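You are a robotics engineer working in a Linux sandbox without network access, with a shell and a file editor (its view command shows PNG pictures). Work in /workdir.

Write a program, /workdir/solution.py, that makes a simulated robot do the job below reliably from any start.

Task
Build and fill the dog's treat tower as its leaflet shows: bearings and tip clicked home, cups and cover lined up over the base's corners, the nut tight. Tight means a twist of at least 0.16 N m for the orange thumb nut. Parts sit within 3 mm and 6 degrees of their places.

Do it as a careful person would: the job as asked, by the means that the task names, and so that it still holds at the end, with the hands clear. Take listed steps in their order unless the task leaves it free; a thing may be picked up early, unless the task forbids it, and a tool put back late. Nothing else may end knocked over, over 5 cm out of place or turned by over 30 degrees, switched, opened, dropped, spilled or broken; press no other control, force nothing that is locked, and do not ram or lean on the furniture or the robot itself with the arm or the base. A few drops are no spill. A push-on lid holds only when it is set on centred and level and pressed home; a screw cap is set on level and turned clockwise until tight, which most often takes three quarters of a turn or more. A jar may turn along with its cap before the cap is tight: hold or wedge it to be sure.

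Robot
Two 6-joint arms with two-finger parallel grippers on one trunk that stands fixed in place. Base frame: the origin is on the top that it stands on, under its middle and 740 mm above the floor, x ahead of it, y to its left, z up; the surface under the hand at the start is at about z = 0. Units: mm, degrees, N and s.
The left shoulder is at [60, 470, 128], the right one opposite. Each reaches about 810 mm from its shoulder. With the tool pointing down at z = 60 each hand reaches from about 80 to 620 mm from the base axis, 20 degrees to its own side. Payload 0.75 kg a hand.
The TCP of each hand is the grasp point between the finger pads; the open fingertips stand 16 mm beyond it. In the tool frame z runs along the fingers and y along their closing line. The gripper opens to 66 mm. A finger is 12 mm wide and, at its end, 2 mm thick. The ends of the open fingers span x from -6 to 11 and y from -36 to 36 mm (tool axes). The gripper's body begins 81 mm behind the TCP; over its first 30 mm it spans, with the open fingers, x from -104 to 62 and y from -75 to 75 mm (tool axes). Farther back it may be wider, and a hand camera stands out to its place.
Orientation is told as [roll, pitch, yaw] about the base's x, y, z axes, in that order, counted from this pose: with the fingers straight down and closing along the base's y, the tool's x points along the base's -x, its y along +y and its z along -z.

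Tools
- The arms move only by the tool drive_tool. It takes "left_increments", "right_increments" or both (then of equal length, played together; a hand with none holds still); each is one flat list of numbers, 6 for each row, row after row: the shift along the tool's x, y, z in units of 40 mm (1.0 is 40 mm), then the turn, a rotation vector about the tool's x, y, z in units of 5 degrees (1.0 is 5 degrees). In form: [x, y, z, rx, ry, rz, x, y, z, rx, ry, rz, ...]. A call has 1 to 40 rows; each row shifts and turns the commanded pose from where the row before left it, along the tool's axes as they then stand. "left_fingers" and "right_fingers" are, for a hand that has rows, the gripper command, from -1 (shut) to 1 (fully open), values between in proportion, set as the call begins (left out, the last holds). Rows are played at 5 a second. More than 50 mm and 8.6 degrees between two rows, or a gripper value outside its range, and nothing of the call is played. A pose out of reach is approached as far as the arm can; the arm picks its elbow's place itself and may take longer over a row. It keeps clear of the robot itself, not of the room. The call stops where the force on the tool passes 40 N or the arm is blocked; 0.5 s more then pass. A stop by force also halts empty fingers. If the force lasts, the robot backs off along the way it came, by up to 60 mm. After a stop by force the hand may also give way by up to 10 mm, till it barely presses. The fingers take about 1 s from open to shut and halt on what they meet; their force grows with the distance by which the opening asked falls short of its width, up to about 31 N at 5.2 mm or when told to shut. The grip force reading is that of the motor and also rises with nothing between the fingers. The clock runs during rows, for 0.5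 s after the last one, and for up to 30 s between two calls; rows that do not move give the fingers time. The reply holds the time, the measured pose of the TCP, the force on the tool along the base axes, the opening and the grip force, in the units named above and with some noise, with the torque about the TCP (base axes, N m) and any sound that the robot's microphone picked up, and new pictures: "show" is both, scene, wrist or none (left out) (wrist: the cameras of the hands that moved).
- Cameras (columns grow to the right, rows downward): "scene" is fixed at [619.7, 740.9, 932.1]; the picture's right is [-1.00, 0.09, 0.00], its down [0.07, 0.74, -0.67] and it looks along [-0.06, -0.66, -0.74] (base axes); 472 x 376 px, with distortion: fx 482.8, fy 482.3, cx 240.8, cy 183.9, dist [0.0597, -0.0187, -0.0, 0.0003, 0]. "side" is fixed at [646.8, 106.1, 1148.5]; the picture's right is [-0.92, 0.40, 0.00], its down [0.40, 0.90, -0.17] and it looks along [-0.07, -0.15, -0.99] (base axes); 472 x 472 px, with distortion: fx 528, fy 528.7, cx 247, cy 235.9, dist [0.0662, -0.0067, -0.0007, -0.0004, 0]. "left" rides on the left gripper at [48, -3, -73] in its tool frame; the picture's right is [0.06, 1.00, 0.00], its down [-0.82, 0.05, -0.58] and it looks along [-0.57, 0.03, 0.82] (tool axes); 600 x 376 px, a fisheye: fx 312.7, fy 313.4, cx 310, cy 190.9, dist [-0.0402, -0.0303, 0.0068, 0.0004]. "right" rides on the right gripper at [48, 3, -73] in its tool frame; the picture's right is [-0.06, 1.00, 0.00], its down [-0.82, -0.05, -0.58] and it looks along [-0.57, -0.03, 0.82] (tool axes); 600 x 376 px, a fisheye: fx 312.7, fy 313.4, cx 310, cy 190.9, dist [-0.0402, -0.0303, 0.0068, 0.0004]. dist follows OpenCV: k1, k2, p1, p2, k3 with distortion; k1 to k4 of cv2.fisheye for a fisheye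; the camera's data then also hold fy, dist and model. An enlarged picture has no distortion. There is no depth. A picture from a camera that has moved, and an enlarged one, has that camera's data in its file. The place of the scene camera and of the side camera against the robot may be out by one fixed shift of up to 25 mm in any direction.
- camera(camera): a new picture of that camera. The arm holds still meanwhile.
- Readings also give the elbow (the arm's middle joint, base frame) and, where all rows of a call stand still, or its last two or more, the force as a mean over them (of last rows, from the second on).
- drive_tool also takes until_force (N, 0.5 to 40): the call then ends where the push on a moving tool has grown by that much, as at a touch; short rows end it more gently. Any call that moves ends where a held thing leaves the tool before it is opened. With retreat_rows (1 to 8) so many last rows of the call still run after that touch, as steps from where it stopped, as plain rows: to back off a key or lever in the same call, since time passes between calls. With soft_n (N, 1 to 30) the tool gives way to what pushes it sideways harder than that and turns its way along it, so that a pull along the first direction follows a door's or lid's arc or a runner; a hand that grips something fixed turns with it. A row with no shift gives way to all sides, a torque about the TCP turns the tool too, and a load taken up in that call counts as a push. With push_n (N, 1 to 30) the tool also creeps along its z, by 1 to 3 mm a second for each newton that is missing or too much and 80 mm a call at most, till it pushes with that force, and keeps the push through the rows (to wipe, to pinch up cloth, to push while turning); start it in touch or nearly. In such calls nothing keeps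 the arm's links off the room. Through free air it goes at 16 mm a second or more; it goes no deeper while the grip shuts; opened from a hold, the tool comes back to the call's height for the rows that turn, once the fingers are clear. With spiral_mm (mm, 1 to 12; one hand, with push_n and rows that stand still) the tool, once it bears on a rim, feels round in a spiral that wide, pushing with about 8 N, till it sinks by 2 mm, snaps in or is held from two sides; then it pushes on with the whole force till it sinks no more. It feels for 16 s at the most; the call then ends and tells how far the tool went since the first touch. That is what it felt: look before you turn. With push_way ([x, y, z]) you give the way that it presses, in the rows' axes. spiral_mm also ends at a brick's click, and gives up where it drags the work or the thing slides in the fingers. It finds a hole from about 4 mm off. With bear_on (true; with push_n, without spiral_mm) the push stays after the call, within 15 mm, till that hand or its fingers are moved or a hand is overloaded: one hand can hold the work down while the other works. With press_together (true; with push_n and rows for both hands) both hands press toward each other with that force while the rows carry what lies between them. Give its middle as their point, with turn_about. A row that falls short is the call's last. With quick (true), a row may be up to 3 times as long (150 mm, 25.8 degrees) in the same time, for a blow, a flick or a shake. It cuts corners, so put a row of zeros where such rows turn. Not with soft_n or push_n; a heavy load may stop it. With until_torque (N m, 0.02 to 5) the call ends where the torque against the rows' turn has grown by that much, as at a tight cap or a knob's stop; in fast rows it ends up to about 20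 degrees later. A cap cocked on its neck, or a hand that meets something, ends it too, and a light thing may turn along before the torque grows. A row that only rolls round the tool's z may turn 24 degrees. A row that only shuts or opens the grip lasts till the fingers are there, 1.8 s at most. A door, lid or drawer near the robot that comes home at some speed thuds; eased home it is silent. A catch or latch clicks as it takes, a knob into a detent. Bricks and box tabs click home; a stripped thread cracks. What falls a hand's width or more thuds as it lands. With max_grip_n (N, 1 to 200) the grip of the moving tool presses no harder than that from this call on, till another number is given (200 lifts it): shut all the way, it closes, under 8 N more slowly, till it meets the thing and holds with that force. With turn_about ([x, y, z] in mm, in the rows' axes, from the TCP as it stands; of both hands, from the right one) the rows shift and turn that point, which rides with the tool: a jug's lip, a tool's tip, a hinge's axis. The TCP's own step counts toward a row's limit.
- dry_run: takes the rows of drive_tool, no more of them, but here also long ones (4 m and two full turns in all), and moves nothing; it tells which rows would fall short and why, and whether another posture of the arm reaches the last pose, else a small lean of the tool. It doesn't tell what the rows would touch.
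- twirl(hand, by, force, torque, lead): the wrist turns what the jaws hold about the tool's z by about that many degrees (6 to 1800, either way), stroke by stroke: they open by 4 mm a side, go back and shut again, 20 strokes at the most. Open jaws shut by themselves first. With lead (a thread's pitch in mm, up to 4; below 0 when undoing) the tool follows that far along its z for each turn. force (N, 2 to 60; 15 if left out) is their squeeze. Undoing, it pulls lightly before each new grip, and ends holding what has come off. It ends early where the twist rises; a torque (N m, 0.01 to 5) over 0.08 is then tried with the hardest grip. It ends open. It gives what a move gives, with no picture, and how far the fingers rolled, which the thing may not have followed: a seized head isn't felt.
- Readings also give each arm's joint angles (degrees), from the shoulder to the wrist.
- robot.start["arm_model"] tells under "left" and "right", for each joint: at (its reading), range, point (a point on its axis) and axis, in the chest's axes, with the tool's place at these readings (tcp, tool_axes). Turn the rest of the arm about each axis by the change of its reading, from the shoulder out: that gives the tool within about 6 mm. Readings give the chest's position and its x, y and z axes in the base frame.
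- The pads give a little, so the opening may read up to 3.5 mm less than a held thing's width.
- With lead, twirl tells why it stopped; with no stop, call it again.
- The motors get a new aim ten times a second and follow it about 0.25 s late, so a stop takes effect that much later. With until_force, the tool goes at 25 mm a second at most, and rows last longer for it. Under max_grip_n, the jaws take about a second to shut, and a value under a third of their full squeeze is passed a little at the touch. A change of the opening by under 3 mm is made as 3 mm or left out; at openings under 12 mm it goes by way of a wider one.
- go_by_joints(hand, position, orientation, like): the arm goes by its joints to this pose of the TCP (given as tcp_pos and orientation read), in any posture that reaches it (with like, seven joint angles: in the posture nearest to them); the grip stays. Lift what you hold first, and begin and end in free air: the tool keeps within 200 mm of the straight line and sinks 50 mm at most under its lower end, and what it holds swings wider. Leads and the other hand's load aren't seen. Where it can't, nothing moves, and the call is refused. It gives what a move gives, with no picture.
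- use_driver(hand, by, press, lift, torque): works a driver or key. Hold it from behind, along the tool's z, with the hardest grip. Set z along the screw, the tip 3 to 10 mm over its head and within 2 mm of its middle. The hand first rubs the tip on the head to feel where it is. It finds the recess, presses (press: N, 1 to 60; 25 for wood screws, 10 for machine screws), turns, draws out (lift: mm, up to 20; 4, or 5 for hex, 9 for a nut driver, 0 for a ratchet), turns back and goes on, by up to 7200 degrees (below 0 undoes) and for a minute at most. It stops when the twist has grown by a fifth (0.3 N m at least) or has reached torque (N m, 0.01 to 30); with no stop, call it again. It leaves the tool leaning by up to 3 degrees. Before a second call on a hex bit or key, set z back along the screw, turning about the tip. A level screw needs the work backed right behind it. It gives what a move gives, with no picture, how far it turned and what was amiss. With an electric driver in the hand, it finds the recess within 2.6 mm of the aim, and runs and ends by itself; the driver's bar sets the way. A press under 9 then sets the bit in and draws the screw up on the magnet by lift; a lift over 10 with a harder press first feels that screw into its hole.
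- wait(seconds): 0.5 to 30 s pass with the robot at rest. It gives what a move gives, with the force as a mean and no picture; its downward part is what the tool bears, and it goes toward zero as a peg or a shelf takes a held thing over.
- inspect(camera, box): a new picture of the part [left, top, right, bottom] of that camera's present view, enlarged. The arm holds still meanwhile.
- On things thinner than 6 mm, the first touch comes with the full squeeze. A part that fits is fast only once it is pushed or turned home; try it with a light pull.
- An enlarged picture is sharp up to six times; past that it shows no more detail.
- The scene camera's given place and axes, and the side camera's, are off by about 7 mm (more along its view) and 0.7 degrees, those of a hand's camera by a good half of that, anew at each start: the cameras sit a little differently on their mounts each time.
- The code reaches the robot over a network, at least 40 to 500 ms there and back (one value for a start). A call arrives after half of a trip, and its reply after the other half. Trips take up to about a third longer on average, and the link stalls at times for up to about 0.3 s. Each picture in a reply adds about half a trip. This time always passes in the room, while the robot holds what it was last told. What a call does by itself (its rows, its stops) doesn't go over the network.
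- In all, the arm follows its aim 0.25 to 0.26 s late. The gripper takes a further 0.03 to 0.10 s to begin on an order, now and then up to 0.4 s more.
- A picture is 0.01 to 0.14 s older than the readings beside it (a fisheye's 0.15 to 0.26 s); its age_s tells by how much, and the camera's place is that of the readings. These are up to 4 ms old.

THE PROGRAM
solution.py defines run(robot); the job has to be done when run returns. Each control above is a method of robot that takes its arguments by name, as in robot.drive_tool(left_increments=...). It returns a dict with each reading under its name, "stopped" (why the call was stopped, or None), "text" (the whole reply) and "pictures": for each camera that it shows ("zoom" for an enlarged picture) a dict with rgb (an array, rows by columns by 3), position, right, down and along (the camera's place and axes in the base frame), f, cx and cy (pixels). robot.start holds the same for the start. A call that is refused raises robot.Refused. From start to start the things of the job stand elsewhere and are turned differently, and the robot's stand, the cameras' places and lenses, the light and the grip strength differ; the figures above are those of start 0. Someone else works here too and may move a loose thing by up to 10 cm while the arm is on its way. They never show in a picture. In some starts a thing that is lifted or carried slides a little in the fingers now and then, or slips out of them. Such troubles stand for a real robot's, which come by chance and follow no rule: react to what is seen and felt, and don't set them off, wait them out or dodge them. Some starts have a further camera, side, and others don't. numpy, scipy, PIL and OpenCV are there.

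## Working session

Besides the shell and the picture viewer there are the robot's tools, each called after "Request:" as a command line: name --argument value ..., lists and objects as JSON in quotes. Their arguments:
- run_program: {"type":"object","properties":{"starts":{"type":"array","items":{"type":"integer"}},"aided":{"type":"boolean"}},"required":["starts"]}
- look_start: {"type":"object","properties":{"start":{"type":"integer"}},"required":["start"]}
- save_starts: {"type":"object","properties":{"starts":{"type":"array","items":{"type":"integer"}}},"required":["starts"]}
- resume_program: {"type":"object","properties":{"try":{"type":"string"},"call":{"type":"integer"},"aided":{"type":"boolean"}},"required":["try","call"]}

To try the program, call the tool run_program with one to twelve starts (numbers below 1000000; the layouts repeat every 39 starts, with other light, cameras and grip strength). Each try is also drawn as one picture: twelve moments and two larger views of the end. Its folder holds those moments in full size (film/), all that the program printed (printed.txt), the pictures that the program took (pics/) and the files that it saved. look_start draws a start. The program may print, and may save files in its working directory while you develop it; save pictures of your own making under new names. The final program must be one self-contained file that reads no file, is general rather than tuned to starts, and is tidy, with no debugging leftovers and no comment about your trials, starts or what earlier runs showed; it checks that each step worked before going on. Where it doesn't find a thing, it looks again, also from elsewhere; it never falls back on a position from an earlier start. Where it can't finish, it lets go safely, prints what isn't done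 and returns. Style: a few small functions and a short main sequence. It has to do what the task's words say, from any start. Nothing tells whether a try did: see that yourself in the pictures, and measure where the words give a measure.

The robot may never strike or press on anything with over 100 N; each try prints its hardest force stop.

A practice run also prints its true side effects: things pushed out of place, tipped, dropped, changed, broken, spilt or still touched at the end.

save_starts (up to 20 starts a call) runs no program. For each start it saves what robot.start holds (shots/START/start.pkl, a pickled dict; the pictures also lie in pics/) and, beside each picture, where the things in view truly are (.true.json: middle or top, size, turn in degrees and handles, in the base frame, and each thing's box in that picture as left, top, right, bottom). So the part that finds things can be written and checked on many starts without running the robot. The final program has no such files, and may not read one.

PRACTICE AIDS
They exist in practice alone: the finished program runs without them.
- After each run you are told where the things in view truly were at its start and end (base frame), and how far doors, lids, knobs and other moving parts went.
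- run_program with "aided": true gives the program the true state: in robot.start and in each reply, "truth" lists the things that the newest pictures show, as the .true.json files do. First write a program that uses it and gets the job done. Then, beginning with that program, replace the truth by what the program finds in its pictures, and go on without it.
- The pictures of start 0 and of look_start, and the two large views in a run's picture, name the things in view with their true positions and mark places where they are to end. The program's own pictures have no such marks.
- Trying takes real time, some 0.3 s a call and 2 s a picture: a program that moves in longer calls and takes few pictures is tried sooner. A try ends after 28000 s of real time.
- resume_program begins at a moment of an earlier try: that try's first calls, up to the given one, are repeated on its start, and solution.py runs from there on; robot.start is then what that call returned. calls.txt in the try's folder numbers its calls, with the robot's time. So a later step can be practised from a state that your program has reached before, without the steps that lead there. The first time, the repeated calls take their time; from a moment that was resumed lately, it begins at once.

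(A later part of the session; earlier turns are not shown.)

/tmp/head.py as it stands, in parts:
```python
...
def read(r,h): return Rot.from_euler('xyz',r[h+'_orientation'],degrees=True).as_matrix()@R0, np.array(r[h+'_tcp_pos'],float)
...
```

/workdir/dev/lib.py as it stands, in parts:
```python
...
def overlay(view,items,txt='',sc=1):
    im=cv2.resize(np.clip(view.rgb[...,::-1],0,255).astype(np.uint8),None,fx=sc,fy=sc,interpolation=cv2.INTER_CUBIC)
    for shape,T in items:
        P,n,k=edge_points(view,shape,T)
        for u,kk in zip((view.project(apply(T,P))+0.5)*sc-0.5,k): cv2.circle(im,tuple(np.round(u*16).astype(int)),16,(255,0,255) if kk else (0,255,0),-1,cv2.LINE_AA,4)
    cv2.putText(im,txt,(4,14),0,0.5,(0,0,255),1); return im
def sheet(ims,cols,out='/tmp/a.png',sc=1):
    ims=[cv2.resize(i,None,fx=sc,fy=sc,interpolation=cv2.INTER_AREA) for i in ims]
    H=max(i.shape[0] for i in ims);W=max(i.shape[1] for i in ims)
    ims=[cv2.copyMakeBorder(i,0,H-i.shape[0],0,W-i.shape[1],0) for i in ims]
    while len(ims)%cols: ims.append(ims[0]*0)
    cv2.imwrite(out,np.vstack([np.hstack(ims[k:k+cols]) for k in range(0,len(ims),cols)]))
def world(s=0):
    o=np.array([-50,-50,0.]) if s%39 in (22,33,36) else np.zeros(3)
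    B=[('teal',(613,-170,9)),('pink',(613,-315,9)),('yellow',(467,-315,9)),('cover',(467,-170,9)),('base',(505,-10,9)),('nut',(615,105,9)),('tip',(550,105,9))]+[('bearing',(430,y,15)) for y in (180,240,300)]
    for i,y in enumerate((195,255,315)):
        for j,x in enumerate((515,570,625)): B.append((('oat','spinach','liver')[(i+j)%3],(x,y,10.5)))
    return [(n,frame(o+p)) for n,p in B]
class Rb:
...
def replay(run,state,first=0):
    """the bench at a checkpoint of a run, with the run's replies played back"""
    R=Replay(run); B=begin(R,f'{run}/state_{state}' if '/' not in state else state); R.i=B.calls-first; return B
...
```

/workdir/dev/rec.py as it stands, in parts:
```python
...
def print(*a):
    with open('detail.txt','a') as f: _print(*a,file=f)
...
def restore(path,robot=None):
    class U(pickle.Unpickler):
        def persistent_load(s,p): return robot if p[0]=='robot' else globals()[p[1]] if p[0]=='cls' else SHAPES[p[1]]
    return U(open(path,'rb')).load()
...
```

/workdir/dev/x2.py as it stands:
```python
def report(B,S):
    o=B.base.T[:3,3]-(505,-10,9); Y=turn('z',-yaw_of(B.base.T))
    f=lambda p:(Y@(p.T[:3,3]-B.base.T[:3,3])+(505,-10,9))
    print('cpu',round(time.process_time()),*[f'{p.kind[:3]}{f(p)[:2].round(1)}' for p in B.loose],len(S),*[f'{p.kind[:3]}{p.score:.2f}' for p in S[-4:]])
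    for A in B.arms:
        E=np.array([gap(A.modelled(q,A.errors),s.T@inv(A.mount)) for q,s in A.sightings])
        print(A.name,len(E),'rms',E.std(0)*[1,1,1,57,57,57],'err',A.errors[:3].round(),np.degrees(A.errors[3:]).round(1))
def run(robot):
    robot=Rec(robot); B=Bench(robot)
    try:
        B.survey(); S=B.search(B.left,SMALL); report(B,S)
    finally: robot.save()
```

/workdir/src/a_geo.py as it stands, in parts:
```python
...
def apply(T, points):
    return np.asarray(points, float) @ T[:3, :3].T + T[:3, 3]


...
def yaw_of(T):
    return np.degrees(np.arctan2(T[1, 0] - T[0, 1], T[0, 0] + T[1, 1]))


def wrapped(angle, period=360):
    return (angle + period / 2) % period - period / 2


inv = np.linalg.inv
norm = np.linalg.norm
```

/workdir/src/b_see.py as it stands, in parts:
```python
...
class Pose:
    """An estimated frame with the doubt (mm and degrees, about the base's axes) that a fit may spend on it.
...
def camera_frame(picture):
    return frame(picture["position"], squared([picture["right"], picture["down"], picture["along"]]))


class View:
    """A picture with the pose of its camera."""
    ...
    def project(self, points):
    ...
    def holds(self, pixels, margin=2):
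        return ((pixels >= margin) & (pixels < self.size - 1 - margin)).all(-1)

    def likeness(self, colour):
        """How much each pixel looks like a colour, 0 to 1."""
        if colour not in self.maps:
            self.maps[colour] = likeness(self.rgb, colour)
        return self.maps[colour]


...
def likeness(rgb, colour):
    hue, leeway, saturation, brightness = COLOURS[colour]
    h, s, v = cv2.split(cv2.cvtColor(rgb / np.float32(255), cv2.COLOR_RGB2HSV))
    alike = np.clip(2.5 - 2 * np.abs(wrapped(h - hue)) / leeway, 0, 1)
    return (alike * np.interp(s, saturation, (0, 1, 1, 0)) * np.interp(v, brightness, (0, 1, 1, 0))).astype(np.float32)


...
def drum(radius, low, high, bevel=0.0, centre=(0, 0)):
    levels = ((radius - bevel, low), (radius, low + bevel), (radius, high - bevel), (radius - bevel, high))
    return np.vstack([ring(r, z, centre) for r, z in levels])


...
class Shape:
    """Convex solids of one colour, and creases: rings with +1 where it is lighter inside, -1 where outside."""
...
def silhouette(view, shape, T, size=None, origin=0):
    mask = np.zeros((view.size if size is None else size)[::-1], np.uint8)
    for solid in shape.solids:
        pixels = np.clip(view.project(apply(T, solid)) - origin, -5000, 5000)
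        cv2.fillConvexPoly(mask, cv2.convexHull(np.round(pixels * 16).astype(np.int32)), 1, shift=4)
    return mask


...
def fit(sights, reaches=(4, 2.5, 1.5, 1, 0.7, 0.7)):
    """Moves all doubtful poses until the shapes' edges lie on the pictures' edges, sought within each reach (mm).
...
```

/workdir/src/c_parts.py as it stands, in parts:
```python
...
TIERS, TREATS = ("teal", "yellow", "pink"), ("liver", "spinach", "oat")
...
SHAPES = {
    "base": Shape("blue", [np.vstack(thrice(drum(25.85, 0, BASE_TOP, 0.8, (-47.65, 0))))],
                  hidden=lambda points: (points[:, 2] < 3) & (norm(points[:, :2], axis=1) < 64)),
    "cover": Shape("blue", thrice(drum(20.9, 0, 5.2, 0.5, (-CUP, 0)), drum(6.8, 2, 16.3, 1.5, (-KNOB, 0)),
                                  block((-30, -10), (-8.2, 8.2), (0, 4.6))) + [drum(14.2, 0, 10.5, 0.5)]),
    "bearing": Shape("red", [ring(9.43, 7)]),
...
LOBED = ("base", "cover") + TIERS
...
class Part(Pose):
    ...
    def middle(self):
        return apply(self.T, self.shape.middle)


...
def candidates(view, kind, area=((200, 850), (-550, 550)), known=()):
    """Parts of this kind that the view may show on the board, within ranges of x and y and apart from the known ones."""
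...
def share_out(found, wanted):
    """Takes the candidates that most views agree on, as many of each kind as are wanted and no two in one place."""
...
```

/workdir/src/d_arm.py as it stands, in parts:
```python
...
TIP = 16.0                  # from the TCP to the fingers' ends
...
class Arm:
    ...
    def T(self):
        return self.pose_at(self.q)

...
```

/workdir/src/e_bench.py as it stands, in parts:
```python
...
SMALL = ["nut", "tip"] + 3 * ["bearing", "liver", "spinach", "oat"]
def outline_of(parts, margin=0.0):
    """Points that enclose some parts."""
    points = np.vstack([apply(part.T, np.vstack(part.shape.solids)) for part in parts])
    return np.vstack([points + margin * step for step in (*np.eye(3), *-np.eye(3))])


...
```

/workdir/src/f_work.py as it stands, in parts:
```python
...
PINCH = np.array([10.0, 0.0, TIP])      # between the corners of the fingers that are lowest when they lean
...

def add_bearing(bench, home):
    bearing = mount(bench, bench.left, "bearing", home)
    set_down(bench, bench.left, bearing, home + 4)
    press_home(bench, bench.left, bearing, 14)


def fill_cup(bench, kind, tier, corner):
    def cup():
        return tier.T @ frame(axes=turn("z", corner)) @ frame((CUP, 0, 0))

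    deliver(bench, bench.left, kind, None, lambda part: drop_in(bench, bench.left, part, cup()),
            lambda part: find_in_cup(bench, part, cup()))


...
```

```bash
cd /workdir && cat > dev/t_scene.py <<'E'
exec(open('/workdir/dev/lib.py').read())
for s in map(int,sys.argv[1:]):
    st=Rb(s).start; p=st['pictures']['scene']; v=View(p,Pose(camera_frame(p)))
    parts=share_out([q for k in LOBED for q in candidates(v,k)],LOBED); W=dict(world(s))
    d={q.kind:q for q in parts}
    print(s,s%39,np.round(p['position']).astype(int),np.round(p['along'],2),' '.join('%s %.2f/%2d'%(k[:2],d[k].score,norm((d[k].T-W[k])[:2,3])) if k in d else '%s  ----- '%k[:2] for k in LOBED))
E
(python3 dev/t_scene.py 16 1030 2005 $(seq 2000 2004) $(seq 2006 2008) > /tmp/o1 &  python3 dev/t_scene.py $(seq 2009 2018) 11 12 > /tmp/o2; wait; cat /tmp/o1 /tmp/o2)
python3 - <<'E'
import cv2,numpy as np
ims=[cv2.imread(f'/workdir/shots/1030/pics/000_{c}.png') for c in ('right','left')]
cv2.imwrite('/tmp/a.png',np.hstack(ims))
E
```

```text
16 16 [973 494 714] [-0.41 -0.59 -0.69] ba 0.94/35 co 0.80/39 te 0.54/39 ye 0.56/46 pi 0.51/43
1030 16 [ 762  -32 1122] [-0.2  -0.04 -0.98] ba  -----  co  -----  te  -----  ye 0.24/14 pi 0.38/ 9
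2005 16 [980 551 644] [-0.43 -0.66 -0.62] ba 0.93/ 2 co 0.75/ 3 te 0.41/ 7 ye 0.40/ 4 pi 0.43/ 7
2000 11 [1080 -637  544] [-0.6   0.63 -0.49] ba 0.93/44 co 0.81/39 te 0.63/35 ye 0.59/35 pi 0.51/31
2001 12 [1014  737  814] [-0.37 -0.69 -0.63] ba 0.93/14 co 0.75/17 te 0.43/14 ye 0.43/16 pi 0.40/16
2002 13 [970 728 832] [-0.33 -0.68 -0.66] ba 0.97/46 co 0.82/49 te 0.53/44 ye 0.50/52 pi 0.52/46
2003 14 [ 981 -320  831] [-0.46  0.27 -0.85] ba 0.93/ 8 co 0.76/ 8 te 0.33/11 ye 0.46/ 9 pi 0.31/14
2004 15 [735 915 742] [-0.24 -0.76 -0.61] ba 0.93/41 co 0.78/46 te 0.55/43 ye 0.50/52 pi 0.48/49
2006 17 [1160 -492  652] [-0.66  0.48 -0.58] ba 0.91/35 co 0.72/30 te 0.48/28 ye 0.49/26 pi 0.55/21
2007 18 [1083  632  880] [-0.42 -0.6  -0.68] ba 0.93/30 co 0.80/31 te 0.53/30 ye 0.45/32 pi 0.48/30
2008 19 [1037  661  887] [-0.38 -0.62 -0.69] ba 0.87/20 co 0.71/20 te 0.34/21 ye 0.44/18 pi 0.36/20
2009 20 [1038 -535  734] [-0.55  0.51 -0.66] ba 0.95/31 co 0.79/27 te 0.52/24 ye 0.43/25 pi 0.44/19
2010 21 [ 773 -525  875] [-0.22  0.48 -0.85] ba 0.93/16 co 0.71/15 te 0.47/14 ye 0.29/14 pi 0.19/11
2011 22 [669 491 786] [-0.18 -0.61 -0.77] ba 0.90/ 7 co 0.70/ 8 te 0.39/ 6 ye 0.42/ 8 pi 0.28/ 9
2012 23 [ 770   33 1129] [-0.22 -0.15 -0.97] ba 0.22/13 co 0.65/15 te 0.44/15 ye 0.54/20 pi 0.50/23
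2013 24 [ 782 -505  904] [-0.23  0.42 -0.88] ba 0.96/ 8 co 0.75/ 9 te 0.50/10 ye 0.23/ 9 pi 0.44/10
2014 25 [ 933 -758  341] [-0.48  0.84 -0.27] ba 0.88/32 co 0.71/30 te 0.67/24 ye 0.57/26 pi 0.60/20
2015 26 [1056  440  705] [-0.5  -0.55 -0.67] ba 0.76/16 co 0.71/18 te 0.32/16 ye 0.39/19 pi 0.31/17
2016 27 [1034  623  893] [-0.38 -0.6  -0.7 ] ba 0.94/30 co 0.81/33 te 0.50/35 ye 0.48/36 pi 0.54/38
2017 28 [ 863 -124 1095] [-0.23  0.05 -0.97] ba 0.82/21 co 0.73/17 te 0.37/12 ye 0.48/14 pi 0.54/10
2018 29 [1050 -706  410] [-0.63  0.7  -0.34] ba 0.88/27 co 0.78/31 te 0.59/27 ye 0.56/33 pi 0.57/28
11 11 [1122 -591  564] [-0.65  0.57 -0.51] ba 0.94/32 co 0.82/29 te 0.61/25 ye 0.56/26 pi 0.58/19
12 12 [967 729 876] [-0.31 -0.66 -0.68] ba 0.89/24 co 0.71/27 te 0.35/22 ye 0.36/27 pi 0.30/25
```

View /tmp/a.png

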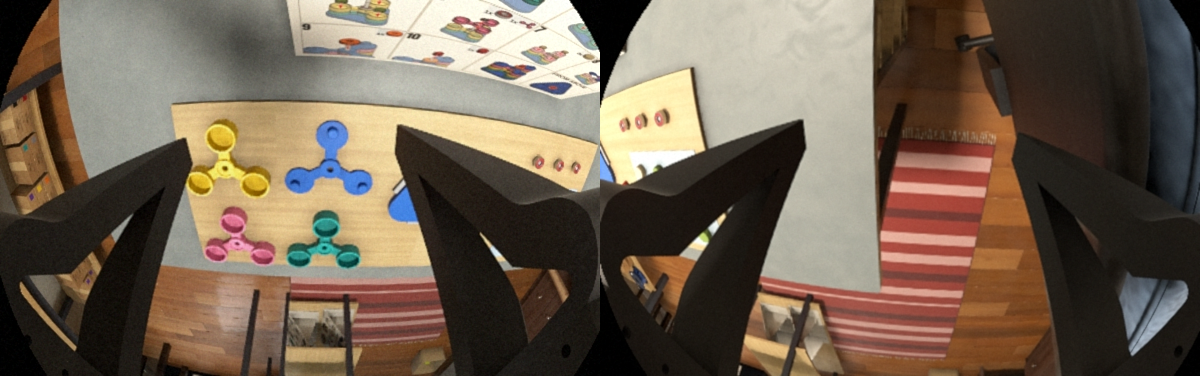

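```bash
cd /workdir && cat > dev/t_cup.py <<'E'
exec(open('/workdir/dev/lib.py').read())
TOPS={c:Shape(c,[drum(11.1,10,13,0.8)],hidden=lambda p:p[:,2]<11.5) for c in TREATS}
S={}
def DEV(tag,**k):
    if tag=='release':
        a=k['arm']; S['off']=apply(a.T,PINCH)-apply(k['goal'],PINCH); S['T']=a.T@a.hold; S['w']=a.width
    if tag=='cup':
        p=k['part']; cup=p.T; B=S['B']; tier=[t for t in B.tower if t.kind in TIERS][-1]
        t=Part(tier.kind,tier.T); t.doubt=(0,0,0,0,0,3)
        q=Part(p.kind,cup); q.doubt=(4,4,0.5,0,0,0)
        for v in k['views']: v.pose.doubt=(1,1,1,.1,.1,.1)
        sc=fit([(v,TOPS[p.kind],q) for v in k['views']]+[(v,t.shape,t) for v in k['views']],(6,5,4,3,2,1.5,1,0.7))
        now=t.T@inv(tier.T)@cup
        held=apply(S['T'],(0,0,6.5))-cup[:3,3]
        print(run[9:],p.kind[:3],'%4.0f'%wrapped(yaw_of(cup)),'off',S['off'].round(1),'held',held.round(1),'tilt',(S['T'][:2,2]*57).round(0),'after',(q.T-cup)[:2,3].round(1),'moved',((q.T-cup)[:2,3]-held[:2]).round(1),'tier turned %.1f'%(yaw_of(t.T)-yaw_of(tier.T)),np.round(sc,1))
        if run==sys.argv[1]: IM.extend(overlay(v,[(TOPS[p.kind],q.T),(t.shape,t.T)]) for v in k['views'])
IM=[]
for run in sys.argv[1:]:
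    for tier,treat in zip(TIERS,TREATS):
        B=S['B']=replay(run,tier+'_bearing'); T=[p for p in B.tower if p.kind in TIERS][-1]
        for c in (-60,60,180): fill_cup(B,treat,T,c)
sheet(IM[:12],6,'/tmp/a_%s.png'%sys.argv[1],0.45)
E
(python3 dev/t_cup.py 037_start30 037_start31 037_start28 > /tmp/o1 2>&1 &  python3 dev/t_cup.py 037_start11 037_start12 037_start13 > /tmp/o2 2>&1; wait; cat /tmp/o1 /tmp/o2 | sed 's/  */ /g')
```

```text
30 liv -61 off [ 0.8 -0.1 2.8] held [ 0.8 -0.1 18.4] tilt [ 5. -0.] after [ 0.4 -1.7] moved [-0.3 -1.5] tier turned -0.3 [0. 0.9 0. 0.8]
30 liv 59 off [ 0.4 0.9 -1.8] held [0.4 0.9 9.5] tilt [ 2. -1.] after [-0.5 -0.6] moved [-0.9 -1.5] tier turned 0.2 [0. 0.7 0. 0.7]
30 liv 179 off [-0.3 0.1 -0.3] held [-0.3 0.1 11.1] tilt [ 2. -2.] after [-0.7 -1. ] moved [-0.4 -1.1] tier turned 0.6 [0. 0.9 0.8 0.8]
30 spi -61 off [-0.8 0.5 -3.6] held [-0.8 0.5 10. ] tilt [ 1. -1.] after [-1.8 -0.4] moved [-1. -0.9] tier turned -2.0 [0. 0.9 0.4 0.8]
30 spi 59 off [ 0.6 -0.5 0. ] held [ 0.6 -0.5 13.6] tilt [ 2. -1.] after [-0.3 -0.8] moved [-0.9 -0.2] tier turned 0.7 [0. 0.7 0.4 0.8]
30 spi 177 off [-0.4 -1.3 -1.3] held [-0.4 -1.3 11.4] tilt [ 2. -2.] after [-1.1 -0.7] moved [-0.7 0.6] tier turned 0.7 [0. 0.9 0.5 0.9]
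30 oat -60 off [-2.2 -0.7 -1.7] held [-2.2 -0.7 6.4] tilt [3. 0.] after [-4. -1.9] moved [-1.8 -1.2] tier turned -3.9 [0.7 0.9 0.4 0.8]
30 oat 61 off [-0.1 0.9 -0.8] held [-0.1 0.9 11.1] tilt [ 2. -0.] after [-2.5 -0.3] moved [-2.4 -1.2] tier turned 2.6 [0.6 0.5 0.3 0.6]
30 oat 177 off [-1.1 -1. -0. ] held [-1.1 -1. 13.5] tilt [ 2. -2.] after [-1.4 -0.3] moved [-0.3 0.7] tier turned 0.4 [0.6 0.9 0.7 0.9]
31 liv -60 off [ 1.3 -1.2 2.4] held [ 1.3 -1.2 18.5] tilt [1. 5.] after [-0.8 -1.5] moved [-2.1 -0.3] tier turned -0.3 [0. 1. 0. 0.8]
31 liv 60 off [ 0.6 -0.6 -0.5] held [ 0.6 -0.6 13.1] tilt [ 1. -1.] after [-0.3 -1.1] moved [-0.9 -0.5] tier turned 0.1 [0. 0.6 0. 0.8]
31 liv 180 off [-1.3 0.1 -1.6] held [-1.3 0.1 13.2] tilt [ 2. -1.] after [-1.7 -0.2] moved [-0.4 -0.3] tier turned 0.7 [0. 1. 0.9 0.8]
31 spi -60 off [ 1. 0.8 -1.6] held [ 1. 0.8 12.4] tilt [5. 1.] after [ 0.1 -0.2] moved [-0.8 -1. ] tier turned -0.1 [0.6 0.9 1. 0.8]
31 spi 60 off [-0.9 -0.5 -1.5] held [-0.9 -0.5 11.3] tilt [ 3. -1.] after [-1.3 -1.4] moved [-0.4 -0.8] tier turned 0.3 [0. 0.6 1. 0.8]
31 spi 180 off [-1. -0.7 -1.9] held [-1. -0.7 9.3] tilt [ 2. -2.] after [-0.6 -1.6] moved [ 0.4 -0.9] tier turned 0.9 [0. 0.9 0.7 0.8]
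31 oat -61 off [ 0. 1.1 -2.3] held [ 0. 1.1 10.9] tilt [0. 1.] after [ 0.1 -0.9] moved [ 0. -2.] tier turned -0.7 [0.7 0.9 1. 0.8]
31 oat 60 off [-1.4 -0.6 -1.7] held [-1.4 -0.6 12.5] tilt [ 2. -0.] after [-3.2 0.8] moved [-1.8 1.4] tier turned 2.1 [0.7 0.6 1. 0.8]
31 oat 179 off [-0. -0.6 -0.3] held [-0. -0.6 13. ] tilt [ 3. -1.] after [-0.3 -0.7] moved [-0.2 -0.1] tier turned -0.2 [0.6 0.9 0.6 0.9]
28 liv -60 off [0.5 0. 1.3] held [ 0.5 0. 18.2] tilt [ 2. -2.] after [-0.2 -0.8] moved [-0.7 -0.9] tier turned -0.2 [0. 0.9 0. 0.9]
28 liv 60 off [-1.2 0.3 -2.2] held [-1.2 0.3 9.5] tilt [ 2. -1.] after [-1.6 -0.4] moved [-0.4 -0.7] tier turned 0.3 [0. 0.5 0. 0.8]
28 liv -180 off [-1.2 -1.2 -0.4] held [-1.2 -1.2 12.3] tilt [ 1. -1.] after [-1.5 -2.1] moved [-0.3 -0.8] tier turned 0.7 [0. 0.9 0.8 0.8]
28 spi -60 off [-1. -0.3 -1.9] held [-1. -0.3 9.6] tilt [ 4. -0.] after [-1.5 -0.9] moved [-0.5 -0.6] tier turned -0.5 [0.6 0.9 1. 0.8]
28 spi 60 off [-0.7 -0.5 -1.8] held [-0.7 -0.5 10.5] tilt [2. 0.] after [-0.9 -0.9] moved [-0.2 -0.4] tier turned 0.0 [0. 0.6 1. 0.7]
28 spi 180 off [0.5 0.8 0.2] held [ 0.5 0.8 12.1] tilt [ 2. -0.] after [ 0. -0.] moved [-0.5 -0.8] tier turned 0.7 [0. 0.9 0.7 0.8]
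28 oat -60 off [-0.9 0.2 -2.2] held [-0.8 0.2 10.5] tilt [4. 1.] after [-1.1 -1.3] moved [-0.3 -1.4] tier turned -1.4 [0.7 0.9 1. 0.7]
28 oat 60 off [ 0.5 0.8 -0.9] held [ 0.5 0.8 12.4] tilt [ 1. -0.] after [-0.1 1.1] moved [-0.6 0.4] tier turned 0.5 [0.7 0.7 1. 0.8]
28 oat 179 off [ 0.1 -0.5 -0.1] held [ 0.1 -0.6 12.5] tilt [ 2. -1.] after [ 0.1 -1.1] moved [-0. -0.6] tier turned 0.1 [0.7 0.9 0.7 0.8]
11 liv -60 off [ 1.6 -0.7 2.4] held [ 1.6 -0.7 18.6] tilt [5. 1.] after [ 1.3 -1. ] moved [-0.3 -0.4] tier turned -0.4 [0. 0.9 0.9 0.9]
11 liv 60 off [0.8 0.4 0.1] held [ 0.8 0.4 12.5] tilt [ 1. -1.] after [ 0.3 -1.1] moved [-0.5 -1.5] tier turned 0.0 [0. 0.7 0. 0.9]
11 liv 180 off [-0. -0.5 -0.3] held [-0. -0.5 11.5] tilt [ 2. -2.] after [-0.5 -1.7] moved [-0.5 -1.2] tier turned 0.7 [0. 0.9 0.7 0.9]
11 spi -60 off [-0.2 -0.2 -3.2] held [-0.2 -0.2 8.7] tilt [2. 2.] after [-0.2 0.5] moved [-0. 0.7] tier turned -0.5 [0.7 0.9 1. 0.9]
11 spi 60 off [-0.6 -0.8 0.4] held [-0.6 -0.8 12.7] tilt [ 1. -1.] after [-1.3 -1.5] moved [-0.7 -0.7] tier turned 0.4 [0. 0.6 0.8 0.8]
11 spi 180 off [ 0.4 -0.6 -0.6] held [ 0.4 -0.6 11.3] tilt [ 2. -2.] after [ 0.1 -0.7] moved [-0.3 -0.1] tier turned 0.3 [0. 0.9 0.8 0.9]
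11 oat -60 off [ 0.8 0.6 -1.1] held [ 0.8 0.6 11.6] tilt [-1. 3.] after [-1.4 0.9] moved [-2.2 0.3] tier turned -0.1 [0.8 0.9 0.9 0.8]
11 oat 60 off [ 0.3 0.3 -1.5] held [0.3 0.3 9.9] tilt [ 2. -2.] after [-0.1 1.2] moved [-0.4 0.9] tier turned 0.2 [0.7 0.8 1. 0.7]
11 oat -180 off [-0.2 0.4 -1. ] held [-0.2 0.4 10.7] tilt [ 3. -2.] after [-0.5 1.1] moved [-0.3 0.7] tier turned 0.1 [0.8 0.9 0.8 0.8]
12 liv -61 off [ 0.4 -0.8 3.1] held [ 0.3 -0.8 21. ] tilt [6. 2.] after [1.6 1.2] moved [1.3 2. ] tier turned -0.5 [0. 1. 0. 0.8]
12 liv 59 off [ 1. 0.9 -1.8] held [ 1. 0.9 10. ] tilt [ 1. -2.] after [-0.4 0.6] moved [-1.5 -0.3] tier turned 0.5 [0. 0.6 0. 0.8]
12 liv 179 off [-1.4 -0.6 -1.2] held [-1.4 -0.6 10.8] tilt [ 2. -1.] after [-1.3 -1.3] moved [ 0.1 -0.7] tier turned 0.7 [0. 0.9 0.8 0.7]
12 spi -60 off [-1.6 0.2 -3.1] held [-1.6 0.2 9.5] tilt [4. 1.] after [-2.6 -0.3] moved [-1. -0.5] tier turned -2.4 [0.6 0.9 1. 0.8]
12 spi 60 off [ 0.8 0.7 -1. ] held [ 0.8 0.7 10.2] tilt [ 2. -1.] after [-0.8 0.5] moved [-1.6 -0.2] tier turned 1.6 [0. 0.6 1. 0.7]
12 spi 178 off [ 0.3 -0.1 -1.1] held [ 0.3 -0.1 11.9] tilt [2. 0.] after [-0.3 0.7] moved [-0.6 0.8] tier turned -1.8 [0. 0.9 0.7 0.8]
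12 oat -61 off [-1.5 -0.9 -1.3] held [-1.5 -0.9 10.4] tilt [5. 1.] after [-2.7 -1.1] moved [-1.2 -0.2] tier turned -2.9 [0.8 1. 1. 0.7]
12 oat 59 off [-0.8 -0.8 -0.8] held [-0.8 -0.8 13.1] tilt [ 1. -1.] after [-2.1 0.3] moved [-1.3 1.1] tier turned 1.4 [0.7 0.6 1. 0.7]
12 oat 175 off [ 0.2 -0.6 -1.4] held [ 0.2 -0.6 11.2] tilt [ 2. -2.] after [ 0.7 -0.8] moved [ 0.5 -0.3] tier turned -0.4 [0.6 0.9 0.6 0.9]
13 liv -60 off [ 0.9 -0.8 2.6] held [ 0.9 -0.7 18.3] tilt [ 3. -0.] after [ 0. -3.6] moved [-0.9 -2.9] tier turned -0.3 [0. 0.9 1. 0.8]
13 liv 60 off [-0.5 0.5 -1.8] held [-0.5 0.5 10.8] tilt [ 1. -1.] after [-1. -1.] moved [-0.5 -1.5] tier turned 0.1 [0. 0.5 0. 0.9]
13 liv 180 off [-0.1 -0.7 -0.7] held [-0.1 -0.7 13. ] tilt [ 1. -1.] after [-0.4 -1.1] moved [-0.2 -0.4] tier turned 0.6 [0. 0.9 0.8 0.8]
13 spi -59 off [-0.7 -0.8 -3.4] held [-0.7 -0.8 8.7] tilt [5. 1.] after [-2.4 -2.2] moved [-1.7 -1.4] tier turned -2.7 [0.5 0.9 1. 0.8]
13 spi 61 off [-0.8 0.1 -2.7] held [-0.7 0.1 10.4] tilt [ 2. -1.] after [-2.2 0.5] moved [-1.5 0.4] tier turned 2.3 [0. 0.6 1. 0.8]
13 spi 179 off [ 0.6 -0.3 -0.9] held [ 0.6 -0.3 13.4] tilt [ 1. -0.] after [-0.5 0.2] moved [-1.1 0.5] tier turned -0.5 [0.8 0.9 0.7 0.8]
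13 oat -60 off [ 0.3 -0.6 -1.4] held [ 0.2 -0.6 12.4] tilt [3. 0.] after [-0.5 -1.7] moved [-0.7 -1.1] tier turned -0.6 [0.8 0.9 0.9 0.7]
13 oat 59 off [ 0.3 -0.3 -0.4] held [ 0.3 -0.3 11. ] tilt [ 2. -1.] after [-0.6 0.1] moved [-0.8 0.4] tier turned 0.5 [0.7 0.6 1. 0.7]
13 oat 179 off [-0.8 -0.8 -0.2] held [-0.8 -0.8 12. ] tilt [ 2. -2.] after [-1.2 -1.5] moved [-0.4 -0.7] tier turned 0.5 [0.7 0.9 0.7 0.9]
```

View /tmp/a_037_start30.png

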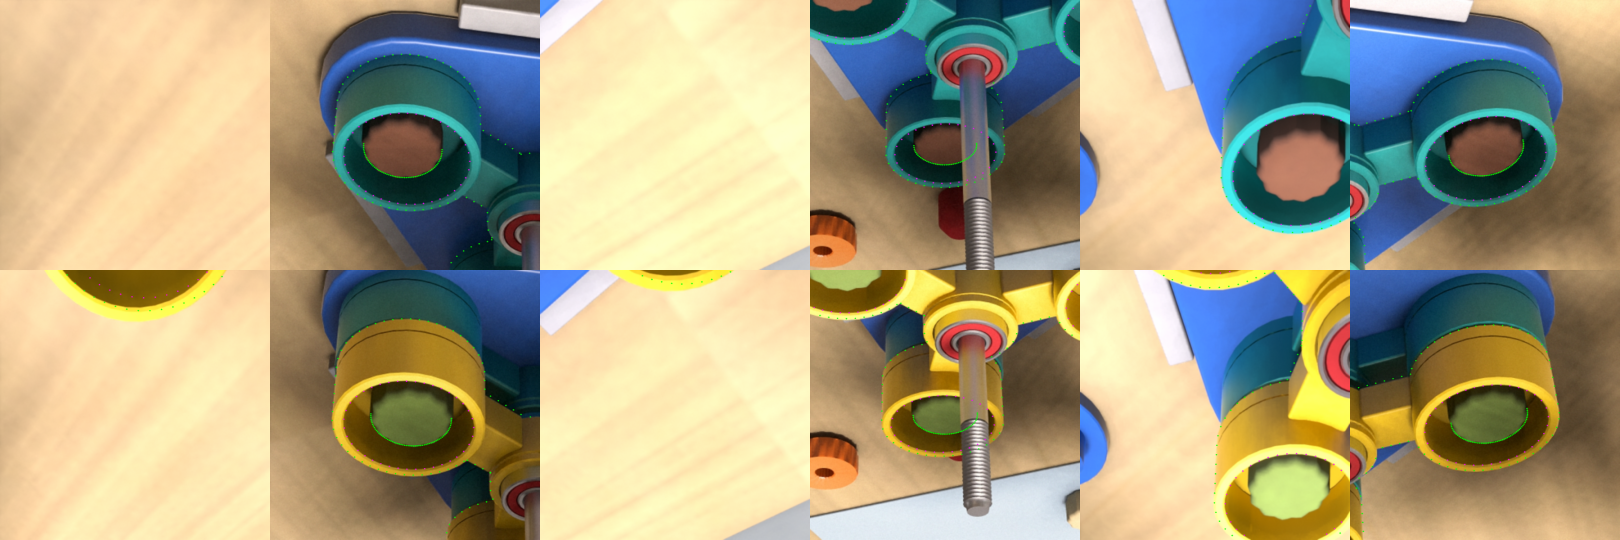

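```bash
cd /workdir
cat dev/t_survey.py | head -30; ls dev/surv | tr '\n' ' '; cat > dev/t_hand.py <<'E'
exec(open('/workdir/dev/lib.py').read())
for s in map(int,sys.argv[1:]):
    st=Rb(s).start; p=st['pictures']['right']; v=View(p,Pose(camera_frame(p))); W=dict(world(s))
    fing=v.likeness('finger'); vis={}
    for k in LOBED:
        m=silhouette(v,SHAPES[k],W[k])>0; vis[k]=v.holds(v.project(outline_of([Part(k,W[k])]))).all() and m.any() and fing[m].mean()<0.08
    if not any(vis.values()): continue
    found=[q for k in LOBED for q in candidates(v,k)]
    d={q.kind:q for q in share_out(found,LOBED)}
    false=[q.score for q in found if norm((q.T-W[q.kind])[:2,3])>60]
    print(s,np.round(p['position']).astype(int),' '.join(('%s%s %.2f/%2d'%(k[:2],' *'[int(vis[k])],d[k].score,norm((d[k].T-W[k])[:2,3])) if k in d else '%s%s ------ '%(k[:2],' *'[int(vis[k])])) for k in LOBED),'false %.2f'%max(false+[0]))
E
(python3 dev/t_hand.py $(seq 2000 2018) 1030 > /tmp/o1 &  python3 dev/t_hand.py $(seq 20 38) > /tmp/o2; wait; cat /tmp/o1 /tmp/o2)
```

```text
exec(open('/workdir/dev/lib.py').read()); import time
exec(open('/workdir/dev/x2.py').read())
for r in sys.argv[1:]:
    B=Bench(Replay(r)); B.survey()
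    try: S=B.search(B.left,SMALL)
    except Exception as e: S=[]; print(repr(e))
    print(r); report(B,S)
035_start20.pkl 035_start22.pkl 035_start24.pkl 035_start30.pkl 035_start37.pkl 035_start5.pkl 036_start10.pkl 036_start2.pkl 036_start22.pkl 036_start24.pkl 036_start3.pkl 036_start30.pkl 036_start4.pkl 036_start5.pkl 036_start6.pkl 036_start7.pkl 036_start8.pkl 036_start9.pkl 2000 [ 348 -284  296] ba  ------  co  0.53/ 5 te  0.37/ 6 ye* 0.72/ 4 pi* 0.48/ 5 false 0.06
2001 [ 268 -273  386] ba  ------  co  0.47/ 8 te* 0.41/15 ye* 0.55/ 8 pi* 0.40/15 false 0.04
2002 [ 228 -217  372] ba  ------  co* 0.77/28 te* 0.37/36 ye* 0.45/19 pi* 0.33/32 false 0.12
2003 [ 288 -247  340] ba  ------  co  0.42/12 te* 0.33/20 ye* 0.57/ 2 pi* 0.40/13 false 0.05
2004 [ 301 -227  296] ba  ------  co* 0.35/23 te* 0.20/41 ye  0.19/23 pi* 0.23/38 false 0.06
2005 [ 267 -272  364] ba  ------  co  0.56/10 te* 0.44/23 ye* 0.45/15 pi* 0.44/26 false 0.07
2006 [ 304 -222  295] ba  ------  co* 0.80/ 3 te  0.48/ 5 ye  0.43/ 7 pi* 0.51/10 false 0.07
2007 [ 272 -266  372] ba  ------  co  0.36/ 5 te* 0.28/15 ye* 0.47/11 pi* 0.30/21 false 0.04
2008 [ 300 -281  344] ba  ------  co  0.62/32 te* 0.35/45 ye* 0.45/30 pi* 0.44/45 false 0.04
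2009 [ 304 -221  296] ba  ------  co* 0.77/17 te* 0.43/20 ye  0.51/15 pi* 0.42/20 false 0.08
2010 [ 336 -282  296] ba  ------  co  ------  te  0.17/18 ye* 0.27/ 8 pi* 0.38/ 7 false 0.06
2011 [ 275 -375  325] ba  ------  co  0.28/ 7 te  0.23/ 3 ye* 0.51/ 5 pi* 0.43/ 4 false 0.05
2012 [ 238 -205  389] ba  ------  co* 0.81/15 te* 0.45/18 ye* 0.59/16 pi* 0.46/19 false 0.10
2013 [ 302 -222  295] ba  ------  co* 0.81/13 te  0.47/24 ye  0.26/12 pi* 0.46/27 false 0.07
2014 [ 272 -265  364] ba  ------  co  0.19/12 te* 0.31/21 ye* 0.43/23 pi* 0.26/32 false 0.02
2015 [ 378 -348  296] ba* 0.45/42 co* 0.42/21 te  ------  ye* ------  pi* 0.28/13 false 0.12
2016 [ 226 -222  381] ba  ------  co* 0.84/10 te* 0.47/13 ye* 0.51/ 2 pi* 0.44/ 8 false 0.11
2017 [ 293 -241  320] ba  ------  co  0.41/11 te* 0.32/20 ye* 0.52/12 pi* 0.32/20 false 0.06
2018 [ 290 -303  347] ba  ------  co  0.19/ 6 te  0.37/10 ye* 0.57/ 5 pi* 0.51/ 7 false 0.03
1030 [ 244 -197  385] ba  ------  co* 0.70/16 te* 0.40/27 ye* 0.32/23 pi* 0.35/32 false 0.10
20 [ 259 -282  343] ba  ------  co  ------  te* 0.38/23 ye* 0.52/15 pi* 0.38/22 false 0.04
21 [ 404 -388  296] ba  ------  co* 0.35/30 te  ------  ye  ------  pi* ------  false 0.11
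22 [ 296 -316  335] ba  ------  co  0.51/10 te  0.54/ 7 ye* 0.62/10 pi* 0.52/11 false 0.04
23 [ 224 -223  380] ba  ------  co* 0.87/14 te* 0.51/18 ye* 0.55/12 pi* 0.42/15 false 0.08
24 [ 342 -361  360] ba* ------  co* 0.30/34 te  ------  ye* 0.38/27 pi* 0.48/35 false 0.08
25 [ 241 -200  351] ba  ------  co* 0.56/16 te* 0.24/25 ye  0.33/27 pi* 0.25/38 false 0.10
26 [ 329 -293  296] ba  ------  co  0.19/14 te  0.19/18 ye* 0.51/ 5 pi* 0.36/11 false 0.05
27 [ 290 -300  367] ba  ------  co  0.42/ 7 te  0.31/12 ye* 0.64/ 2 pi* 0.44/ 8 false 0.07
28 [ 262 -280  404] ba  ------  co  0.36/12 te* 0.30/18 ye* 0.54/10 pi* 0.35/19 false 0.04
29 [ 236 -209  366] ba  ------  co* 0.82/10 te  0.40/13 ye* 0.60/11 pi* 0.41/14 false 0.10
30 [ 221 -227  390] ba  ------  co* 0.73/42 te* 0.51/54 ye* 0.49/44 pi* 0.45/60 false 0.45
31 [ 261 -280  410] ba  ------  co  0.28/36 te* 0.36/46 ye* 0.43/35 pi* 0.39/48 false 0.04
32 [ 337 -355  333] ba  ------  co  0.43/ 5 te  ------  ye* 0.64/ 8 pi* 0.37/14 false 0.11
33 [ 288 -305  324] ba  ------  co  0.51/11 te* 0.33/13 ye* 0.44/18 pi* 0.29/27 false 0.07
34 [ 289 -244  329] ba  ------  co* 0.78/ 7 te  0.62/ 8 ye* 0.65/ 5 pi* 0.50/ 6 false 0.08
35 [ 316 -258  296] ba  ------  co* 0.63/11 te* 0.37/15 ye* 0.58/ 7 pi* 0.42/10 false 0.07
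36 [ 260 -281  418] ba  ------  co* 0.67/13 te* 0.35/18 ye* 0.52/ 6 pi* 0.39/12 false 0.06
37 [ 242 -202  371] ba  ------  co* 0.79/33 te* 0.46/34 ye* 0.30/38 pi* 0.47/41 false 0.07
38 [ 364 -352  325] ba* 0.24/68 co* 0.32/39 te  ------  ye* 0.39/34 pi* 0.29/40 false 0.24
```

```bash
cd /workdir && cat > dev/t_search.py <<'E'
exec(open('/workdir/dev/lib.py').read())
for f in sys.argv[1:]:
    d=restore(f'/workdir/dev/surv/{f}'); s=int(f.split('start')[1][:-4])
    B=next(x for x in d if isinstance(x,Bench)) if isinstance(d,(tuple,list)) else d
    views=next(x for x in d if isinstance(x,list)) if isinstance(d,(tuple,list)) else B.views
    B.loose=[p for p in B.loose if p.kind in LOBED]
    hand=[v for v in views if v.model=='fisheye']
    W=world(s); M=B.base.T@inv(dict(W)['base'])
    area=(B.base.middle[0]+np.array([-140,165]),B.base.middle[1]+np.array([-120,430]))
    found=[p for v in hand for k in set(SMALL) for p in candidates(v,k,area,B.tower+B.loose)]
    parts=share_out(found,SMALL)
    err=lambda p:min(norm((p.T-M@T)[:2,3]) for n,T in W if n==p.kind)
    votes=lambda p:sum(o.score for o in found+[p] if o.kind==p.kind and norm(o.middle-p.middle)<10)
    bad=sorted([(round(votes(p),2),p.kind) for p in found if err(p)>10],reverse=True)[:2]
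    w=min(parts,key=votes)
    print(f,len(hand),len(parts),'max err %.1f'%max(map(err,parts)),'least votes %.2f %s'%(votes(w),w.kind),'false',bad,flush=True)
E
L=($(ls dev/surv)); (python3 dev/t_search.py ${L[@]:0:9} > /tmp/o1 2>&1 &  python3 dev/t_search.py ${L[@]:9} > /tmp/o2 2>&1; wait; tail -n 12 /tmp/o1 /tmp/o2)
```

```text
==> /tmp/o1 <==
Traceback (most recent call last):
  File "/workdir/dev/t_search.py", line 5, in <module>
    views=next(x for x in d if isinstance(x,list)) if isinstance(d,(tuple,list)) else B.views
                                                                                      ^^^^^^^
AttributeError: 'Bench' object has no attribute 'views'

==> /tmp/o2 <==
Traceback (most recent call last):
  File "/workdir/dev/t_search.py", line 5, in <module>
    views=next(x for x in d if isinstance(x,list)) if isinstance(d,(tuple,list)) else B.views
                                                                                      ^^^^^^^
AttributeError: 'Bench' object has no attribute 'views'
```

```bash
cd /workdir && python3 - <<'E'
exec(open('/workdir/dev/lib.py').read())
B=restore('/workdir/dev/surv/036_start2.pkl'); print({k:(type(v).__name__, len(v) if isinstance(v,(list,tuple)) else '') for k,v in vars(B).items()})
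E
grep -l "surv/" /workdir/dev/*.py /tmp/*.py
```

```text
{'robot': ('NoneType', ''), 'arms': ('tuple', 2), 'left': ('Arm', ''), 'right': ('Arm', ''), 'scene': ('View', ''), 'loose': ('list', 4), 'tower': ('list', 1), 'base': ('Part', ''), 'strip': ('tuple', 2), 'V': ('list', 6)}
/workdir/dev/t_search.py
/tmp/s4.py
/tmp/s5.py
/tmp/s7.py
```

```bash
cd /workdir && sed -i 's/else B.views/else B.V/' dev/t_search.py; L=($(ls dev/surv)); (python3 dev/t_search.py ${L[@]:0:9} > /tmp/o1 2>&1 &  python3 dev/t_search.py ${L[@]:9} > /tmp/o2 2>&1; wait; tail -q -n 12 /tmp/o1 /tmp/o2)
```

```text
035_start20.pkl 4 14 max err 1.7 least votes 0.97 bearing false [(2.44, 'bearing'), (2.19, 'bearing')]
035_start22.pkl 4 14 max err 3.3 least votes 1.14 bearing false [(2.91, 'bearing'), (2.73, 'bearing')]
035_start24.pkl 4 14 max err 4.1 least votes 0.95 bearing false [(2.74, 'bearing'), (2.52, 'bearing')]
035_start30.pkl 4 14 max err 1.8 least votes 1.04 bearing false [(2.87, 'bearing'), (2.85, 'bearing')]
035_start37.pkl 4 14 max err 2.3 least votes 1.10 bearing false [(2.85, 'bearing'), (2.7, 'bearing')]
035_start5.pkl 4 14 max err 4.4 least votes 1.02 bearing false [(2.62, 'bearing'), (2.57, 'bearing')]
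036_start10.pkl 4 14 max err 2.4 least votes 1.02 bearing false [(2.91, 'bearing'), (2.75, 'bearing')]
036_start2.pkl 4 14 max err 2.2 least votes 0.92 bearing false [(2.92, 'bearing'), (2.74, 'bearing')]
036_start22.pkl 4 14 max err 3.2 least votes 1.15 bearing false [(2.65, 'bearing'), (2.43, 'bearing')]
036_start24.pkl 4 14 max err 4.0 least votes 0.93 bearing false [(2.7, 'bearing'), (2.49, 'bearing')]
036_start3.pkl 4 14 max err 2.8 least votes 0.99 bearing false [(3.1, 'bearing'), (2.89, 'bearing')]
036_start30.pkl 4 14 max err 2.1 least votes 1.02 bearing false [(2.83, 'bearing'), (2.8, 'bearing')]
036_start4.pkl 4 14 max err 3.4 least votes 1.10 bearing false [(2.93, 'bearing'), (2.74, 'bearing')]
036_start5.pkl 4 14 max err 4.2 least votes 1.05 bearing false [(2.73, 'bearing'), (2.6, 'bearing')]
036_start6.pkl 4 14 max err 3.0 least votes 1.14 bearing false [(3.24, 'bearing'), (3.09, 'bearing')]
036_start7.pkl 4 14 max err 2.6 least votes 0.98 bearing false [(2.29, 'bearing'), (2.17, 'bearing')]
036_start8.pkl 4 14 max err 4.3 least votes 1.06 bearing false [(2.86, 'bearing'), (2.75, 'bearing')]
036_start9.pkl 4 14 max err 3.2 least votes 1.06 bearing false [(3.13, 'bearing'), (3.01, 'bearing')]
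```

```bash
cd /workdir && cat > /tmp/s2.py <<'E'
exec(open('/workdir/dev/lib.py').read())
for f in sys.argv[1:]:
    B=restore(f'/workdir/dev/surv/{f}'); s=int(f.split('start')[1][:-4])
    B.loose=[p for p in B.loose if p.kind in LOBED]
    W=world(s); M=B.base.T@inv(dict(W)['base'])
    area=(B.base.middle[0]+np.array([-140,165]),B.base.middle[1]+np.array([-120,430]))
    tip=(M@dict(W)['tip'])[:2,3]; be=(M@dict(W)['bearing'])[:2,3]
    out=[]
    for k in ('tip','bearing'):
        C=[candidates(v,k,area,B.tower+B.loose) for v in B.V]
        for at in (tip,be): out.append(' '.join('%2d'%(99*max([p.score for p in c if norm(p.T[:2,3]-at)<15]+[0])) for c in C))
    print(f[4:-4].ljust(8),'AT TIP tip',out[0],'| bear',out[2],' AT BEARING tip',out[1],'| bear',out[3],flush=True)
E
L=($(ls dev/surv)); (python3 /tmp/s2.py ${L[@]:0:5} > /tmp/o1 2>&1 &  python3 /tmp/s2.py ${L[@]:12} > /tmp/o2 2>&1; wait; tail -q -n 12 /tmp/o1 /tmp/o2)
```

```text
start20  AT TIP tip 78 77 75 80 64 74 | bear 41 48 45 73 44 48  AT BEARING tip  0 13  0  0 32  0 | bear  0 57  0  0 47  0
start22  AT TIP tip 79 75 59 77 58 69 | bear 53 61 41 73 44 55  AT BEARING tip 18 19  0  0 31  0 | bear 54 53  0  0 56  0
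start24  AT TIP tip 83 85 75 82 49 74 | bear 49 51 33 70 48 47  AT BEARING tip  0  9  0  0 44  0 | bear  0 52  0  0 57  0
start30  AT TIP tip 82 81 79 86 70 76 | bear 51 46 55 58 56 55  AT BEARING tip  0 10  0  0 36  0 | bear  0 36  0  0 52  0
start37  AT TIP tip 83 80 77 84 59 78 | bear 48 52 34 70 55 50  AT BEARING tip  0 15  0  0 46  0 | bear  0 57  0  0 59  0
start4   AT TIP tip 79 77 75 82 64 74 | bear 62 55 47 70 52 48  AT BEARING tip  0 20  0  0 42  0 | bear  0 51  0  0 56  0
start5   AT TIP tip 76 77 73 79 48 69 | bear 28 24 29 69 57 43  AT BEARING tip  0  0  0  0 44  0 | bear  9 14  0  0 56  0
start6   AT TIP tip 78 75 73 79 66 76 | bear 54 56 59 75 56 53  AT BEARING tip 21 16  0  0 50  0 | bear 53 49  0  0 59  0
start7   AT TIP tip 77 75 61 80  0 56 | bear 48 45 36 67  0 55  AT BEARING tip 15 14  0  0 28  0 | bear 50 47  0  0 48  0
start8   AT TIP tip 80 79 73 80 50 73 | bear 56 60 41 65 55 53  AT BEARING tip  0 20  0  0 39  0 | bear  0 46  0  0 57  0
start9   AT TIP tip 79 76 75 82 55 75 | bear 58 69 56 69 56 57  AT BEARING tip 24 20  0  0 41  0 | bear 43 51  0  0 52  0
```

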